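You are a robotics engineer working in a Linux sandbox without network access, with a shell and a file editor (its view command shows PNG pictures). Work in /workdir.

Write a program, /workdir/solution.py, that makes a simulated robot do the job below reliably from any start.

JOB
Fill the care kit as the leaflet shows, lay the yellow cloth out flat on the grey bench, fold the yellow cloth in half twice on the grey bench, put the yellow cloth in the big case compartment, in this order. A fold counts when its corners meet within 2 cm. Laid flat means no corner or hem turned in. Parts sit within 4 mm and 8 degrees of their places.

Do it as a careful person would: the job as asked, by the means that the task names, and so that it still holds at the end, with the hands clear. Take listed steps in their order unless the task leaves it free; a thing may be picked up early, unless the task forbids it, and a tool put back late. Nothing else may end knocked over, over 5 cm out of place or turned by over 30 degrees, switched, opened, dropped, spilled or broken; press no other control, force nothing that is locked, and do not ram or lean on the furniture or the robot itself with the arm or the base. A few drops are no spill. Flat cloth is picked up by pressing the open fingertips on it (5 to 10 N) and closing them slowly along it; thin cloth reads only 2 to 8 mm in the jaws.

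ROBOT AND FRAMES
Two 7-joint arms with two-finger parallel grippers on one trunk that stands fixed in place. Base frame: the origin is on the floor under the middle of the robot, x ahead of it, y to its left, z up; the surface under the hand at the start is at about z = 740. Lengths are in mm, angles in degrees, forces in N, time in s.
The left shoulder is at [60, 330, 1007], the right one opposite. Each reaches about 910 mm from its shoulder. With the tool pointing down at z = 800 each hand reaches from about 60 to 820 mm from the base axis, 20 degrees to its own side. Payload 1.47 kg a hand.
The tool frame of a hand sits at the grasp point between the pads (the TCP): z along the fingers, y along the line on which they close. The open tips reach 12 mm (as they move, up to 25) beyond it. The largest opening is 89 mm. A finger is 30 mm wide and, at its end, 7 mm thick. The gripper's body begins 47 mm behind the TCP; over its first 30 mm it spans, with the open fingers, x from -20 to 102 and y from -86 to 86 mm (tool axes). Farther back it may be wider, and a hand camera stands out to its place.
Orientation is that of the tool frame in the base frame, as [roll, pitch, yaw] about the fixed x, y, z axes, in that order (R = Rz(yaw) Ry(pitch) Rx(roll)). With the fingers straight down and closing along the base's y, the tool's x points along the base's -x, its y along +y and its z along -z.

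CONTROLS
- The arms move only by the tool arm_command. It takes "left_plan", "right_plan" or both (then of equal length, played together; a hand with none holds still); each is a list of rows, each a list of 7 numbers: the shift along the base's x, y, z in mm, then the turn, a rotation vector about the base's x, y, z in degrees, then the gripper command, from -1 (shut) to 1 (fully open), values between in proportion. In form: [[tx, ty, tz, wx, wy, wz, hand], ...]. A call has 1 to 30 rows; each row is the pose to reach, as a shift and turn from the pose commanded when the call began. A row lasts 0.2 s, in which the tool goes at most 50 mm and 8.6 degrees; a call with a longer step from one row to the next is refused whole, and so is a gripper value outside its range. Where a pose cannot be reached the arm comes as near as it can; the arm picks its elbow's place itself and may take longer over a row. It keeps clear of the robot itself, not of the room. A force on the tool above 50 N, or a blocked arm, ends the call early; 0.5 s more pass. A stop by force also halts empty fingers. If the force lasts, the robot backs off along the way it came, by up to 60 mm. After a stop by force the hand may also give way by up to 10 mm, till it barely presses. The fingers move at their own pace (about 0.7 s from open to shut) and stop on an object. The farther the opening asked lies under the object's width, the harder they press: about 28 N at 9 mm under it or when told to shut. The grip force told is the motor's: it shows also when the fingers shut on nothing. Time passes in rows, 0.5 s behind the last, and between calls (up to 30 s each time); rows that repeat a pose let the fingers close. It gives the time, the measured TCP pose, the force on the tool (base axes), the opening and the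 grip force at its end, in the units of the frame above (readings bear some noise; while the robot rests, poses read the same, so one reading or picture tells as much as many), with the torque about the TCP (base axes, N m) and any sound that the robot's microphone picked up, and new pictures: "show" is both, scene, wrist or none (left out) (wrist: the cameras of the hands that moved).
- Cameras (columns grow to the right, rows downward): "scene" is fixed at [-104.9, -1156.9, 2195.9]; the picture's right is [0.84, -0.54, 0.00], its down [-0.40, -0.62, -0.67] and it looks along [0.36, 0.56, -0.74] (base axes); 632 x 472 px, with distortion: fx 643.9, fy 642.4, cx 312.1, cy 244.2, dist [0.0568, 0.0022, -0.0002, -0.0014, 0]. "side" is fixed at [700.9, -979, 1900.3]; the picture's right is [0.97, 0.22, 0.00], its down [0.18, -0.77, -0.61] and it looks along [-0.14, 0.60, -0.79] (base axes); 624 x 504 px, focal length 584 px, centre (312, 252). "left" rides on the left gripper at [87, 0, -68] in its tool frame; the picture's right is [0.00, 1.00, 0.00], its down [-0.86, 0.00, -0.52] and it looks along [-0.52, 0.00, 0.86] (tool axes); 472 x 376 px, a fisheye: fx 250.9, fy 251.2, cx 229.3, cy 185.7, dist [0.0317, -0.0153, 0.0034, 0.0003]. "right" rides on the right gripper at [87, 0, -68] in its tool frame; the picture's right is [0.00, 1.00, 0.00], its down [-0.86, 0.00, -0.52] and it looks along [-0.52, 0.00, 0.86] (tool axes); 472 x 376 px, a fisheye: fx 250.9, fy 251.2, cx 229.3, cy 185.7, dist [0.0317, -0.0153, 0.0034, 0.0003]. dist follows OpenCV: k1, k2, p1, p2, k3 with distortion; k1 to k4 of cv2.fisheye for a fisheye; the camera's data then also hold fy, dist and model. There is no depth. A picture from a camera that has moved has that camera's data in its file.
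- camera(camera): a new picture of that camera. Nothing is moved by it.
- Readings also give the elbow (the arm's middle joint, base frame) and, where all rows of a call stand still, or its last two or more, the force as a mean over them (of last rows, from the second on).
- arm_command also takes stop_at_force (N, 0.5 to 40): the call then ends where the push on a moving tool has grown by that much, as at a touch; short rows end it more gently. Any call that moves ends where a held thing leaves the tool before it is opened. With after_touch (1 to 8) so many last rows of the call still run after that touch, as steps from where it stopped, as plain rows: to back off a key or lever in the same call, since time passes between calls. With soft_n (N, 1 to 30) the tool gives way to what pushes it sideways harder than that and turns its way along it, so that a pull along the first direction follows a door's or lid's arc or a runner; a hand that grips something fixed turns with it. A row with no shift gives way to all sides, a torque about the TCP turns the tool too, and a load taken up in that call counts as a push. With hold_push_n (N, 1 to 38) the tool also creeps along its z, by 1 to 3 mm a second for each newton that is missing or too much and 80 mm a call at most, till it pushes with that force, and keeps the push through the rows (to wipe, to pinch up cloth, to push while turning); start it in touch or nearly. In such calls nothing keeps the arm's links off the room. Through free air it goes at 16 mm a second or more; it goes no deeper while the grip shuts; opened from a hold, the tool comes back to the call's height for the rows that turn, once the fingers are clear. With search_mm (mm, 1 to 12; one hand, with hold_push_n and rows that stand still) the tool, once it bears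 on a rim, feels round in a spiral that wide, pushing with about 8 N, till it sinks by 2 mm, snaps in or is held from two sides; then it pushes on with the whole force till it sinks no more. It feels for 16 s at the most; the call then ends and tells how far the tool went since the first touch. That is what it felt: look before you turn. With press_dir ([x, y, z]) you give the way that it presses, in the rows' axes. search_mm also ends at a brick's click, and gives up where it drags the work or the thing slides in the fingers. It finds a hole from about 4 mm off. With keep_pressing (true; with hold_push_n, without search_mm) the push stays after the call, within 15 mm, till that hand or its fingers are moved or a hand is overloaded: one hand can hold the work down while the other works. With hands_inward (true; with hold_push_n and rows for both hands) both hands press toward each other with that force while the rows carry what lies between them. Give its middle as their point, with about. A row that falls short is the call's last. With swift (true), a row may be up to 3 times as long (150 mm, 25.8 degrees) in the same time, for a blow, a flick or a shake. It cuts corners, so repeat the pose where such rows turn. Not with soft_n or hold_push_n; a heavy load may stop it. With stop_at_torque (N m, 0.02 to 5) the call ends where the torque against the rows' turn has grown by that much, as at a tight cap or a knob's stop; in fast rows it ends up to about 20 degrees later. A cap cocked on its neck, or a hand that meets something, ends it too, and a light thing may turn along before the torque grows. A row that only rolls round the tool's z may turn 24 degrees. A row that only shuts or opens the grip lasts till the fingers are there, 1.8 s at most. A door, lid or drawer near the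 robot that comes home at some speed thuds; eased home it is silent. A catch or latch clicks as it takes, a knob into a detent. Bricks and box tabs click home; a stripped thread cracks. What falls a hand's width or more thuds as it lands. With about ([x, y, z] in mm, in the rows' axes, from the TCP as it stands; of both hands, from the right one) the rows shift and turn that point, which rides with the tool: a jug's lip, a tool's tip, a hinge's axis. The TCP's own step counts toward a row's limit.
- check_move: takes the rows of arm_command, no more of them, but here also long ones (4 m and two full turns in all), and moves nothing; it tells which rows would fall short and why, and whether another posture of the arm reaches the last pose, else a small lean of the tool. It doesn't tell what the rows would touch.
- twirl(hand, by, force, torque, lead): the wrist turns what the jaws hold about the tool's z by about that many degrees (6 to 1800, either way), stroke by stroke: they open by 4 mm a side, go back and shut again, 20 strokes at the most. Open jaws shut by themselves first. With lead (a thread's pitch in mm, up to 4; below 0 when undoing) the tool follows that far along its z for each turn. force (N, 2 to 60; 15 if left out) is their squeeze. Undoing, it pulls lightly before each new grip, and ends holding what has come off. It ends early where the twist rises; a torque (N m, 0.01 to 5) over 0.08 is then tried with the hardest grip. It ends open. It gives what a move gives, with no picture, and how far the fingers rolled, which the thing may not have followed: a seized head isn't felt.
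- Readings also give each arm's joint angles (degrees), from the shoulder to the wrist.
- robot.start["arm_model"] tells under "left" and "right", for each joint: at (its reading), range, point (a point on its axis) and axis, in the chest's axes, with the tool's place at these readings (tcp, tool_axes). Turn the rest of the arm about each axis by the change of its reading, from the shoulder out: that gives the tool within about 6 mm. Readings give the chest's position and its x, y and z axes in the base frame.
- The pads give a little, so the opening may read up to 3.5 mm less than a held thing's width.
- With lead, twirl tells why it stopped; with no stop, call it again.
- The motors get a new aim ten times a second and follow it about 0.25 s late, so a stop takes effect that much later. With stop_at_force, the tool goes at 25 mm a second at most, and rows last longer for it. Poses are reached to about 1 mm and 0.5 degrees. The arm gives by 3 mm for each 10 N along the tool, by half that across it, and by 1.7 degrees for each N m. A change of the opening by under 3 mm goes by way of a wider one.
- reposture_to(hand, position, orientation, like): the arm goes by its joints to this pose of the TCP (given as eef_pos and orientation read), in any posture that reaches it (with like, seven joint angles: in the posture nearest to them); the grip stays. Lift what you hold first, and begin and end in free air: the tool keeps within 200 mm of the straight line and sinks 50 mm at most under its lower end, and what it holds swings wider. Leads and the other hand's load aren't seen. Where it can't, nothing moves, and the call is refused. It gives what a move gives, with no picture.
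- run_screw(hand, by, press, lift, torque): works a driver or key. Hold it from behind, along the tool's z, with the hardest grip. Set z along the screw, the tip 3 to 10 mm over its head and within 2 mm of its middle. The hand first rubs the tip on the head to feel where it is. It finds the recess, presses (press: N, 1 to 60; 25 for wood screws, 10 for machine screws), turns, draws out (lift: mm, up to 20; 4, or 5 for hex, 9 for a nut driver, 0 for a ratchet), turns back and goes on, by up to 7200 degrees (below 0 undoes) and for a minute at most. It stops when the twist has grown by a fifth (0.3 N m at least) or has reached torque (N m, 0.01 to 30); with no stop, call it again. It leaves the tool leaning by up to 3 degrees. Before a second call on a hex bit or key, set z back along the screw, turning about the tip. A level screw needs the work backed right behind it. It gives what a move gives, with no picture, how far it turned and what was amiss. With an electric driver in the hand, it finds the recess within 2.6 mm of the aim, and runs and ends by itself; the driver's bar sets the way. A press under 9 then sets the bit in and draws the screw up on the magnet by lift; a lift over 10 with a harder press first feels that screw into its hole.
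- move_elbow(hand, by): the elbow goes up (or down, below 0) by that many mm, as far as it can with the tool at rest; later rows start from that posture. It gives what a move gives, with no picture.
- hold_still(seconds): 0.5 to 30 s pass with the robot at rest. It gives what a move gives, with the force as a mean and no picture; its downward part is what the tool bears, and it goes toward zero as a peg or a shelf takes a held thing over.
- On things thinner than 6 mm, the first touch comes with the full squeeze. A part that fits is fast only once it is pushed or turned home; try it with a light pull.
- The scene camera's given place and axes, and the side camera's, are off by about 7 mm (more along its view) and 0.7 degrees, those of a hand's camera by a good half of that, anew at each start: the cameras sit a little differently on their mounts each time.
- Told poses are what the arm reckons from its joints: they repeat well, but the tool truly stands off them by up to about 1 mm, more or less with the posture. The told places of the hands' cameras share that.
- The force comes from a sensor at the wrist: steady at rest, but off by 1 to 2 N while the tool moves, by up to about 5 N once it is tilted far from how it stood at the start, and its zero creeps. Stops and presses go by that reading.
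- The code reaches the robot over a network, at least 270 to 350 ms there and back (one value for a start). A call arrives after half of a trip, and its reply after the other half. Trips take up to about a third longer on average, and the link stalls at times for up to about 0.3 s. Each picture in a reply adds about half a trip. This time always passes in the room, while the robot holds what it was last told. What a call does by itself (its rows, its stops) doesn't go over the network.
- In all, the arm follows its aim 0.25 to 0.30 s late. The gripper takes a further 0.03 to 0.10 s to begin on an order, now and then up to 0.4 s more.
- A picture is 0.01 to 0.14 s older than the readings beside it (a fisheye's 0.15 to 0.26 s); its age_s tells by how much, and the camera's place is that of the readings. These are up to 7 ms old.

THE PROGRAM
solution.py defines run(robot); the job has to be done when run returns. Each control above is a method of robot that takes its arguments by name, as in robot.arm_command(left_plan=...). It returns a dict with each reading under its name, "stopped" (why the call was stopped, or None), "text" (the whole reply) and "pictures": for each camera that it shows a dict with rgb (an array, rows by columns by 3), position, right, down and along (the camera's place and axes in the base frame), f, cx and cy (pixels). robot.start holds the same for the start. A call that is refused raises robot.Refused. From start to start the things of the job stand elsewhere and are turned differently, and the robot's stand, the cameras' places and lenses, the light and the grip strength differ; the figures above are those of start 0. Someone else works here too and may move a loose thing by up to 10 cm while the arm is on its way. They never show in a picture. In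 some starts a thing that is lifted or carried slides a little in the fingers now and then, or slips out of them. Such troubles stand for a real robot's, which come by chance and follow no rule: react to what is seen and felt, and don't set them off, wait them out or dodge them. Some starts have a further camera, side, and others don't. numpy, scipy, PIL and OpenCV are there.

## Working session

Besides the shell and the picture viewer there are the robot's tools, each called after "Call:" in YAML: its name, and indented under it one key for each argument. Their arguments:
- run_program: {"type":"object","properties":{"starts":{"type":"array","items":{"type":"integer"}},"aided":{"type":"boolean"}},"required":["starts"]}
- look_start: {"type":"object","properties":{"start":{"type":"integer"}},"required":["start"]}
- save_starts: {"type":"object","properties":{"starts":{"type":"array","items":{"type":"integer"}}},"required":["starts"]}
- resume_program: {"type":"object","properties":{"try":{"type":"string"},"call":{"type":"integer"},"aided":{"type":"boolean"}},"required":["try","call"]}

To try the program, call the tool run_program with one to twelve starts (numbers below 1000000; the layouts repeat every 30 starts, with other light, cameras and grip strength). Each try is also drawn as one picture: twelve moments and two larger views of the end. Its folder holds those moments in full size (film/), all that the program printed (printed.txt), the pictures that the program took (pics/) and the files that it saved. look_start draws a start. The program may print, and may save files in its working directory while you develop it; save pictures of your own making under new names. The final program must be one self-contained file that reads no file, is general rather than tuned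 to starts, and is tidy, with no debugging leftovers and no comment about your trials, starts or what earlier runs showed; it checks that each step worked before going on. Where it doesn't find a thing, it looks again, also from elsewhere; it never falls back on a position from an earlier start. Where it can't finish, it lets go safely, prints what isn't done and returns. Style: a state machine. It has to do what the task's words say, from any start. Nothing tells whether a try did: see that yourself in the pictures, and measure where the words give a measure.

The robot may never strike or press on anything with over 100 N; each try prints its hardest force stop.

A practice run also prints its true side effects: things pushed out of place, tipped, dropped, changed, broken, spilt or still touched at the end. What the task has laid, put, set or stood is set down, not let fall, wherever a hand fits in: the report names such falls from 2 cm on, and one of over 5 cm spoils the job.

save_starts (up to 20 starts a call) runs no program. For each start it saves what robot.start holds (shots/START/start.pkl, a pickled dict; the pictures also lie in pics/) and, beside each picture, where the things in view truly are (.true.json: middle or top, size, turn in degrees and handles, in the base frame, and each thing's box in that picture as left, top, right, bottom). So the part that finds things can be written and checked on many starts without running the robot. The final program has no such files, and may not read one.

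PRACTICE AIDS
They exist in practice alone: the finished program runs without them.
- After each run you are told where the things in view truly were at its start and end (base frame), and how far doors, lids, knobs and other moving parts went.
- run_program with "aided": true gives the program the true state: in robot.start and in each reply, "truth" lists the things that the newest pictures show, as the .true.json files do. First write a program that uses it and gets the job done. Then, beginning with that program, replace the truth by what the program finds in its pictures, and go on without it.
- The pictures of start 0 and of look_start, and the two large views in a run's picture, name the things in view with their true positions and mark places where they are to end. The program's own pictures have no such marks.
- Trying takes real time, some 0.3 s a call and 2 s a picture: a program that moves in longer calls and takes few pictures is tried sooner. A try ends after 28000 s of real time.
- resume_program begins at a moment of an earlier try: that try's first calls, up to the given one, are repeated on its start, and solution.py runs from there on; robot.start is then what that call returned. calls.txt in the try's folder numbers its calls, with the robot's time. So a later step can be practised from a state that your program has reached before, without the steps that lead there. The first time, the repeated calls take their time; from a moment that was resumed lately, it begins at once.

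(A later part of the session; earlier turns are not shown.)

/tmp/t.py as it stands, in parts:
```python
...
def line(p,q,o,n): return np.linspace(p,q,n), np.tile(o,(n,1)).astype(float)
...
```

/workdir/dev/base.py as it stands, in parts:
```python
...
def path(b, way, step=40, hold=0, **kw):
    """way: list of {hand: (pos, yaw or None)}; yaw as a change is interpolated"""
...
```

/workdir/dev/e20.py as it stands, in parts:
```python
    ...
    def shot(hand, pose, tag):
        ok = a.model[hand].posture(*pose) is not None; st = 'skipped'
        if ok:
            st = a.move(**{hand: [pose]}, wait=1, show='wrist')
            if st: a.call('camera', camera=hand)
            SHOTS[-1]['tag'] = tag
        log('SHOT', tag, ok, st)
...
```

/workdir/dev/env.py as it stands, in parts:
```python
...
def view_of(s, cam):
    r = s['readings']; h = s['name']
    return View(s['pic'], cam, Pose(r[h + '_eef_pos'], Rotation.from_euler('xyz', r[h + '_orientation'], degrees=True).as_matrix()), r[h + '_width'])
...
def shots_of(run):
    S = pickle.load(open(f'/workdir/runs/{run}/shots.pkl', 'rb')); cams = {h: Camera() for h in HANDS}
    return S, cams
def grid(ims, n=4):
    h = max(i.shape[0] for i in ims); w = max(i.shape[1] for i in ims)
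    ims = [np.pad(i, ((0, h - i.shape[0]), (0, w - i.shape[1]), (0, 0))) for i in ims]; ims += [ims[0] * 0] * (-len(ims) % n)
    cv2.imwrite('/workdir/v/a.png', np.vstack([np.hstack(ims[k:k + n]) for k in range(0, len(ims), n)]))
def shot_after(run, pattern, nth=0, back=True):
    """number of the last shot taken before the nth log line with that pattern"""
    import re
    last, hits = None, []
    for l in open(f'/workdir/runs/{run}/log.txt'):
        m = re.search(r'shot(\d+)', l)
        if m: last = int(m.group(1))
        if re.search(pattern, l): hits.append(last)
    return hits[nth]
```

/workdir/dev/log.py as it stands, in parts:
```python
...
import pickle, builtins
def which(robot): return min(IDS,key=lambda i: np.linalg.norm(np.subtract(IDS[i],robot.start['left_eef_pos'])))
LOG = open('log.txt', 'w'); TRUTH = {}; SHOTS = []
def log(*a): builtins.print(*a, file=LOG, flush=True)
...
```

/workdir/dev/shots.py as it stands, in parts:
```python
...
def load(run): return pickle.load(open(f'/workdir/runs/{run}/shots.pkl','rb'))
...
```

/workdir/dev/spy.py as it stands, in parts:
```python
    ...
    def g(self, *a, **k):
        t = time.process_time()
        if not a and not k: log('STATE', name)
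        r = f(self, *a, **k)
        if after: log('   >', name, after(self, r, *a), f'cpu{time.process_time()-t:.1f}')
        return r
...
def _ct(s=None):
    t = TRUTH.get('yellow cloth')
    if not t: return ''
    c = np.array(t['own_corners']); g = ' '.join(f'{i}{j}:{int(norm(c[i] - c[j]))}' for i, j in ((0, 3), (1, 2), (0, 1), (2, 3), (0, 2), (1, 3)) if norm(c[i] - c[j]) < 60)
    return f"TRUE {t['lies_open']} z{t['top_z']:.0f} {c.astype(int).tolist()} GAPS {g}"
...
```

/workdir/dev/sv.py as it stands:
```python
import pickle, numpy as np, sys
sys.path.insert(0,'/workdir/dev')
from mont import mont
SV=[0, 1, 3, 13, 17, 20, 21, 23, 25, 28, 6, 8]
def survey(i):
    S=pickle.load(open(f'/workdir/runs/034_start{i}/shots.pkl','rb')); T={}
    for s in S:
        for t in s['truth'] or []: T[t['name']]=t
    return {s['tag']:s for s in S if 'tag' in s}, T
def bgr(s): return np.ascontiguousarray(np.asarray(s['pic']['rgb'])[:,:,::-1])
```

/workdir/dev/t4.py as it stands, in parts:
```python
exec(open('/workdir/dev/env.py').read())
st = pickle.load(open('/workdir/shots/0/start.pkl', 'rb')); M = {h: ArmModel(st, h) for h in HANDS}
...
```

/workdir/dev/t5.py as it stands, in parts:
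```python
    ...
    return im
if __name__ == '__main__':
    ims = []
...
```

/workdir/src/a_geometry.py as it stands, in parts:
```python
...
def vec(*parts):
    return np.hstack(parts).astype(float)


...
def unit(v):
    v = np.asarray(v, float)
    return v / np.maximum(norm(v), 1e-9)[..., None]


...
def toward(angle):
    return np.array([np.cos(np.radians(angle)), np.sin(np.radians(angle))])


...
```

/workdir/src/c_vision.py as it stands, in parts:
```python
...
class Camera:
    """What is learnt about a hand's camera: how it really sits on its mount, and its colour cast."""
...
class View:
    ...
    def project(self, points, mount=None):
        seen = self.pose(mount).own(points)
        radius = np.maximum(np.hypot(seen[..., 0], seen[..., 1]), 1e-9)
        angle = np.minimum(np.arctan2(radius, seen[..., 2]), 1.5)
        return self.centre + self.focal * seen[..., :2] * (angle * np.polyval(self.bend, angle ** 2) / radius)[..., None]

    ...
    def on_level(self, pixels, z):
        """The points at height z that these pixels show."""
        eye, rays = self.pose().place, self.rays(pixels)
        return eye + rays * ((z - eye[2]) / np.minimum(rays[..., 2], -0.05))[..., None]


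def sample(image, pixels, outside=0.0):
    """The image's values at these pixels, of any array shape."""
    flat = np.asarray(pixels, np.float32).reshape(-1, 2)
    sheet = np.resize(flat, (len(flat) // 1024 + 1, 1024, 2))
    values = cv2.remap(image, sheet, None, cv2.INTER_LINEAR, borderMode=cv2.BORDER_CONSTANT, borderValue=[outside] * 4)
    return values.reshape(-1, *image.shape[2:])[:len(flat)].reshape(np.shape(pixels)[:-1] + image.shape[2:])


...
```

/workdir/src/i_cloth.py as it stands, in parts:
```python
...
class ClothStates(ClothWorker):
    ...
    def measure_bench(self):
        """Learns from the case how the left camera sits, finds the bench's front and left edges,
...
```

```bash
cd /workdir; export OMP_NUM_THREADS=1; cat > dev/steps.py <<'E'
exec(open('/workdir/dev/env.py').read())
import re
def steps(run):
    """one record per look at the cloth, with the action that followed"""
    d = f'/workdir/runs/{run}'; S = pickle.load(open(d + '/shots.pkl', 'rb')); cam = Camera(); out = []; shots = []
    for s in S:
        if s['name'] == 'left' and 'left_eef_pos' in s['readings'] and s['readings']['clock'] > 1 and cam.gain is None: view_of(s, cam)
    for l in open(d + '/log.txt'):
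        if m := re.search(r'shot(\d+)', l): shots.append(int(m.group(1)))
        if m := re.search(r'> measure_bench.*mount (\[.*\])', l): cam.mount = np.array(eval(m.group(1)))
        if '> see_cloth' in l and 'NONE' not in l:
            t = [t for t in S[shots[-1]]['truth'] if t['name'] == 'yellow cloth']
            if t: out.append(dict(run=run, n=len(out), views=[view_of(S[k], cam) for k in shots[-2:]], truth=t[0], line=l, act='', spots={}, w={}, calls=[], msg=''))
        elif out:
            r = out[-1]
            if m := re.match(r'STATE (fetch|lay_out|smooth|fold_once|slide|fold_again|turn_p|carry|gather|pull|hang|shake)', l): r['act'] = m.group(1)
            if l.startswith('PRINT'): r['msg'] += l[6:].strip()
            hs = re.findall(r'([LR]) (\[[^\]]*\]) y(-?\d+) j7 -?\d+ w([\d.]+)', l)
            if hs and r['act']:
                hs = {h: (np.array(eval(p)), float(y), float(w)) for h, p, y, w in hs}; r['calls'].append(hs)
                if not r['spots'] and all(p[2] < 772 for p, y, w in hs.values()): r['spots'] = hs; r['k'] = len(r['calls'])
                if r['spots'] and len(r['calls']) == r['k'] + 2: r['w'] = {h: v[2] for h, v in hs.items()}
    return out
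def pic(r, half=205, n=230, k=1, tips=None):
    v, t = r['views'][k], r['truth']; c = np.array(t['own_corners'], float); q = np.vstack([c[:, :2], np.array(t['corners'])[:, :2]]); m = (q.min(0) + q.max(0)) / 2; g = np.mgrid[-half:half:n * 1j, -half:half:n * 1j]
    im = np.clip(sample(v.rgb, v.project(np.stack([m[0] - g[0], m[1] - g[1], 0 * g[0] + 742], -1))), 0, 255).astype(np.uint8)[:, :, ::-1].copy()
    px = lambda p: (int((half - (p[1] - m[1])) * n / 2 / half), int((half - (p[0] - m[0])) * n / 2 / half))
    for p in c: cv2.circle(im, px(v.on_level(v.project(p), 742)), 2, (0, 0, 255), -1)
    for x, y, z, me in tips if tips is not None else re.findall(r'\((-?\d+),(-?\d+),(\d+)\):([\d.]+)', r['line']):
        p = vec(float(x), float(y))
        if float(me) > 0.1: cv2.circle(im, px(p), 4, (255, 0, 0), 1); cv2.putText(im, f'{float(me)*100:.0f}', np.add(px(p + 20 * unit(p - m)), (-7, 4)), 0, 0.36, (0, 255, 0), 1)
    for h, (p, y, w) in r['spots'].items():
        for s in (-1, 1): cv2.line(im, px(p[:2] + s * (w / 2 + 3) * toward(y + 90) - 15 * toward(y)), px(p[:2] + s * (w / 2 + 3) * toward(y + 90) + 15 * toward(y)), (0, 0, 0) if r['w'].get(h, 9) > 0.9 else (255, 0, 255), 2)
    cv2.putText(im, f"{r['run'][9:]}.{r['n']} {t['lies_open']} {r['act'][:6]} {list(r['w'].values())}", (3, 11), 0, 0.4, (255, 255, 255), 1)
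    return im
def runs(prefix): return [os.path.basename(d) for d in sorted(glob.glob(f'/workdir/runs/{prefix}*'))]
if __name__ == '__main__':
    R = [r for run in sum((runs(p) for p in sys.argv[1].split(',')), []) for r in steps(run)]
    grid([pic(r) for r in R if eval(sys.argv[2])][:int(sys.argv[3])], 7)
E
python dev/steps.py 044 "r['truth']['lies_open']>0.69 or r['n']==0" 35
```

```text
(no output)
```

View /workdir/v/a.png

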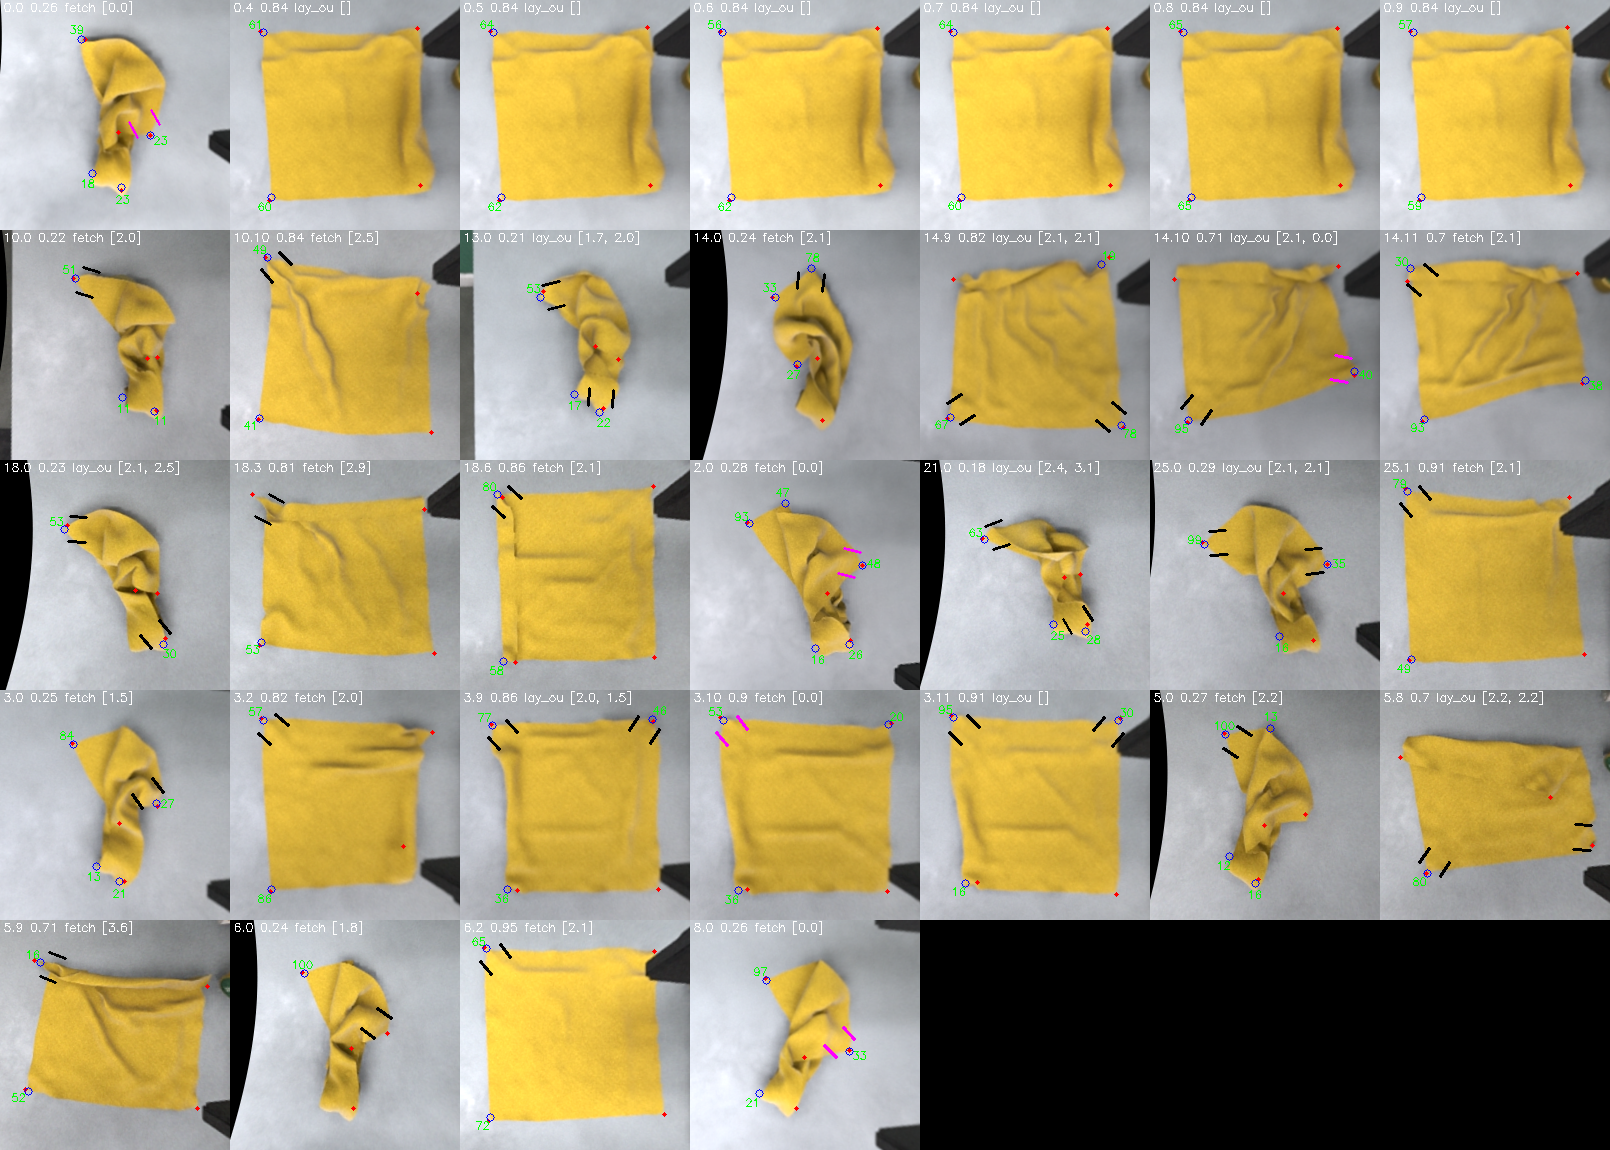

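```bash
cd /workdir; ls; wc -l src/*.py; cat src/f_cloth.py
```

```text
dev
mk
mkx
pics
runs
shots
solution.py
src
start0
v
   115 src/a_geometry.py
   170 src/b_motion.py
   205 src/c_vision.py
   289 src/d_things.py
   139 src/e_grips.py
   168 src/f_cloth.py
    74 src/g_worker.py
   268 src/h_kit.py
   441 src/i_cloth.py
    17 src/z_run.py
  1886 total


# --------------------------------------------------------------------- cloth

SIDE = 312.0


def cross(a, b):
    return a[..., 0] * b[..., 1] - a[..., 1] * b[..., 0]


def left_of(direction):
    return vec(-direction[1], direction[0])


def fit_line(points):
    """A point on the line that fits these points best, and its direction, from the first toward the last."""
    x, y, *middle = cv2.fitLine(np.float32(points), cv2.DIST_HUBER, 0.8, 0.01, 0.01).ravel()
    return vec(middle), vec(x, y) * np.sign(vec(x, y) @ (points[-1] - points[0]) + 1e-9)


def meeting(one, other):
    """Where two lines meet."""
    return one[0] + one[1] * cross(other[0] - one[0], other[1]) / (cross(one[1], other[1]) + 1e-9)


@dataclass(eq=False)
class Tip:
    """A pointed place of the cloth's outline. Its merit, up to 1, tells how much it is like a bare corner."""
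    place: np.ndarray
    outward: np.ndarray
    merit: float
    along: int = 0


class Outline:
    """The cloth's outline in one view, cast on a level: points 1 mm apart that run anticlockwise."""

    def __init__(self, view, z, region):
        self.eye, self.z, self.area = view.pose().place, z, 0.0
        yellow = cv2.resize(view.share_of("yellow", 25) * view.clear, None, fx=3, fy=3, interpolation=cv2.INTER_CUBIC)
        yellow = cv2.morphologyEx(np.uint8(yellow > 0.5), cv2.MORPH_OPEN, np.ones((4, 4), np.uint8))
        for contour in cv2.findContours(yellow, cv2.RETR_EXTERNAL, cv2.CHAIN_APPROX_NONE)[0]:
            points = view.on_level((contour[:, 0] - 1) / 3, z)[:, :2]
            area = cv2.contourArea(np.float32(points), True)
            if abs(area) > max(self.area, 4000) and region(points.mean(0)):
                self.area, self.points = abs(area), points[::int(np.sign(area))]
        if self.area:
            points = ndimage.gaussian_filter1d(self.points, 2, axis=0, mode="wrap")
            along = vec(0, np.cumsum(norm(np.diff(points, axis=0))))
            self.points = np.c_[tuple(np.interp(np.arange(along[-1]), along, column) for column in points.T)]
            margin = cv2.erode(view.clear, np.ones((7, 7)), borderValue=0)
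            self.seen = sample(margin, view.project(np.insert(self.points, 2, z, axis=1))) > 0.99

    def tips(self):
        """The outline's pointed places, rated by their angle, their sharpness and their straight sides."""
        back, ahead = (np.roll(self.points, -15 * way, 0) - np.roll(self.points, -3 * way, 0) for way in (-1, 1))
        angles = np.degrees(np.arctan2(cross(ahead, back), np.sum(ahead * back, -1))) % 360
        angles += 4 * norm(np.roll(self.points, 3, 0) - np.roll(self.points, -3, 0))
        found = []
        for k in np.flatnonzero((angles == ndimage.minimum_filter1d(angles, 25, mode="wrap")) & (angles < 160)):
            steps = [(k + way * np.arange(4, 70)) % len(self.points) for way in (-1, 1)]
            lines = [fit_line(self.points[side[:17]]) for side in steps]
            place, angle = meeting(*lines), angle_between(lines[0][1], lines[1][1])
            blunt = norm(self.points - place).min() * np.tan(np.radians(angle / 2))
            if blunt < 12 and angle > 25 and self.seen[np.hstack(steps)[np.r_[:10, 66:76]]].all():
                runs = [np.argmax(vec(abs(cross(self.points[side] - point, direction)) > 1.2 + np.arange(66) / 20, 1))
                        for side, (point, direction) in zip(steps, lines)]
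                shape = max(np.exp(-0.5 * ((angle - 88) / 15) ** 2), 0.35 * (angle < 90))
                merit = shape / (1 + (blunt / 5) ** 4) * np.prod(np.interp(runs, [15, 55], [0.6, 1]))
                found.append(Tip(place, -unit(lines[0][1] + lines[1][1]), merit, k))
        return found


class Cloth:
    """The cloth as two views show it."""

    def __init__(self, one, other):
        self.z, self.cover = one.z, min(one.area, other.area) / SIDE ** 2
        self.points = np.vstack([outline.points[outline.seen] for outline in (one, other)])
        self.middle = np.vstack([one.points, other.points]).mean(0)
        self.girth, self.whole = len(one.points), min(one.seen.mean(), other.seen.mean()) > 0.93
        self.tips = sorted(self.matched_tips(one, other), key=lambda tip: -tip.merit)
        self.fit_sides()

    def matched_tips(self, one, other):
        """The tips that both views show. Their parallax gives their height; a raised one is seldom a corner."""
        others, base = other.tips(), other.eye[:2] - one.eye[:2]
        for tip in one.tips():
            for twin in others:
                shift = tip.place - twin.place
                parallax = shift @ unit(base)
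                if abs(cross(unit(base), shift)) < 5 and -5 < parallax < 45 and tip.outward @ twin.outward > 0.85:
                    share = max(parallax, 0) / (norm(base) + parallax)
                    place = vec(tip.place, self.z) + share * (one.eye - vec(tip.place, self.z))
                    low = np.interp(place[2] - self.z, [6, 14, 40], [1, 0.6, 0.25])
                    yield Tip(place, unit(tip.outward + twin.outward), np.sqrt(tip.merit * twin.merit) * low, tip.along)
                    break

    def fit_sides(self):
        """Fits four straight sides to the outline. They give corners (anticlockwise) and lengths; ragged tells
        how far the outline strays from them, and clipped how far it stays short of a corner."""
        self.corners = np.float64(cv2.boxPoints(cv2.minAreaRect(np.float32(self.points))))
        for reach in (25, 10, 5):
            sides, lines = np.roll(self.corners, -1, 0) - self.corners, []
            for corner, side in zip(self.corners, sides):
                along = (self.points - corner) @ side / (side @ side)
                close = (abs(cross(unit(side), self.points - corner)) < reach) & (abs(along - 0.5) < 0.46)
                lines.append(fit_line(self.points[close]) if close.sum() > 40 else (corner, unit(side)))
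            self.corners = np.array([meeting(lines[k - 1], lines[k]) for k in range(4)])
        self.lengths = norm(np.roll(self.corners, -1, 0) - self.corners)
        self.ragged = np.min([abs(cross(direction, self.points - point)) for point, direction in lines], 0).max()
        self.clipped = max(norm(self.points - corner).min() for corner in self.corners)

    def frame(self, direction):
        """The middle of the four corners, the axis between two sides that runs nearest to a direction,
        and the cloth's length along that axis and across it."""
        halves = (self.corners + np.roll(self.corners, -1, 0)) / 2
        axes = halves - np.roll(halves, 2, 0)
        k = np.argmax(unit(axes) @ direction)
        return self.corners.mean(0), unit(axes[k]), norm(axes[k]), norm(axes[k - 1])

    def long_way(self, direction):
        """The direction of the longest side, the way round that is nearer to the given one."""
        side = unit(np.roll(self.corners, -1, 0) - self.corners)[np.argmax(self.lengths)]
        return side * np.sign(side @ direction)

    def strays_from(self, outline):
        """How far another outline runs from this one."""
        if not outline.area or not outline.seen.any():
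            return np.inf
        return np.median(norm(outline.points[outline.seen][::5, None] - self.points).min(1))

    def lies_flat(self):
        diagonals = norm(self.corners[:2] - self.corners[2:])
        return self.lengths.min() > SIDE - 9 and np.ptp(diagonals) < 12 and self.ragged < 6 and self.clipped < 7

    def measures(self, length, width):
        """Whether the outline is that of a neat fold of this size."""
        over = np.sort(self.lengths) - [width, width, length, length]
        return -20 < over.min() and over.max() < 20 and self.ragged < 18

    def corner_tips(self):
        """The best tip at each of the four corners that has one."""
        return [tips[0] for tips in ([tip for tip in self.tips if norm(tip.place[:2] - corner) < 35] for corner in self.corners) if tips]

    def shows_all_corners(self):
        return self.cover > 0.75 and sum(tip.merit > 0.2 for tip in self.corner_tips()) == 4

    def hems(self):
        """Pairs of tips that may be the ends of one hem, for the left and the right hand, and what each is worth.
        A hem with the cloth beyond it is worth less, since laying it out turns the cloth over."""
        for left, right in permutations(self.tips[:6], 2):
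            span, way = (left.place - right.place)[:2], abs(wrap(left.along - right.along, self.girth))
            behind = cross(span, self.middle - right.place[:2]) > 0
            if 70 < norm(span) < SIDE + 25 and unit(span)[1] > (-0.4 if behind else 0.4):
                yield left.merit * right.merit * np.interp(way, [100, 260, 340, 500], [0.3, 1, 1, 0.3]) * (1 if behind else 0.5), left, right


def bench_end(view, start, outward):
    """How far the bench goes on from a place along a direction; None if the view shows no edge there."""
    points = start + np.arange(400.0)[:, None, None] * outward + np.c_[-90:91:6] * left_of(outward)
    pixels = view.project(np.insert(points, 2, BENCH_Z, axis=2))
    bare = sample(cv2.erode(view.clear * (view.share_of("yellow") < 0.1), np.ones((13, 13))), pixels) > 0.99
    change = norm(ndimage.gaussian_filter1d(np.log(sample(view.rgb, pixels) + 10), 2, axis=0, order=1))
    steps = np.ma.median(np.ma.array(change, mask=~bare), axis=1).filled(0) * (bare.sum(1) > 6)
    peaks = np.flatnonzero((steps == ndimage.maximum_filter1d(steps, 11)) & (steps > 0.04))
    return next((k + np.average([-2, -1, 0, 1, 2], weights=steps[k - 2:k + 3] ** 4) for k in peaks if 5 < k < 395), None)
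```

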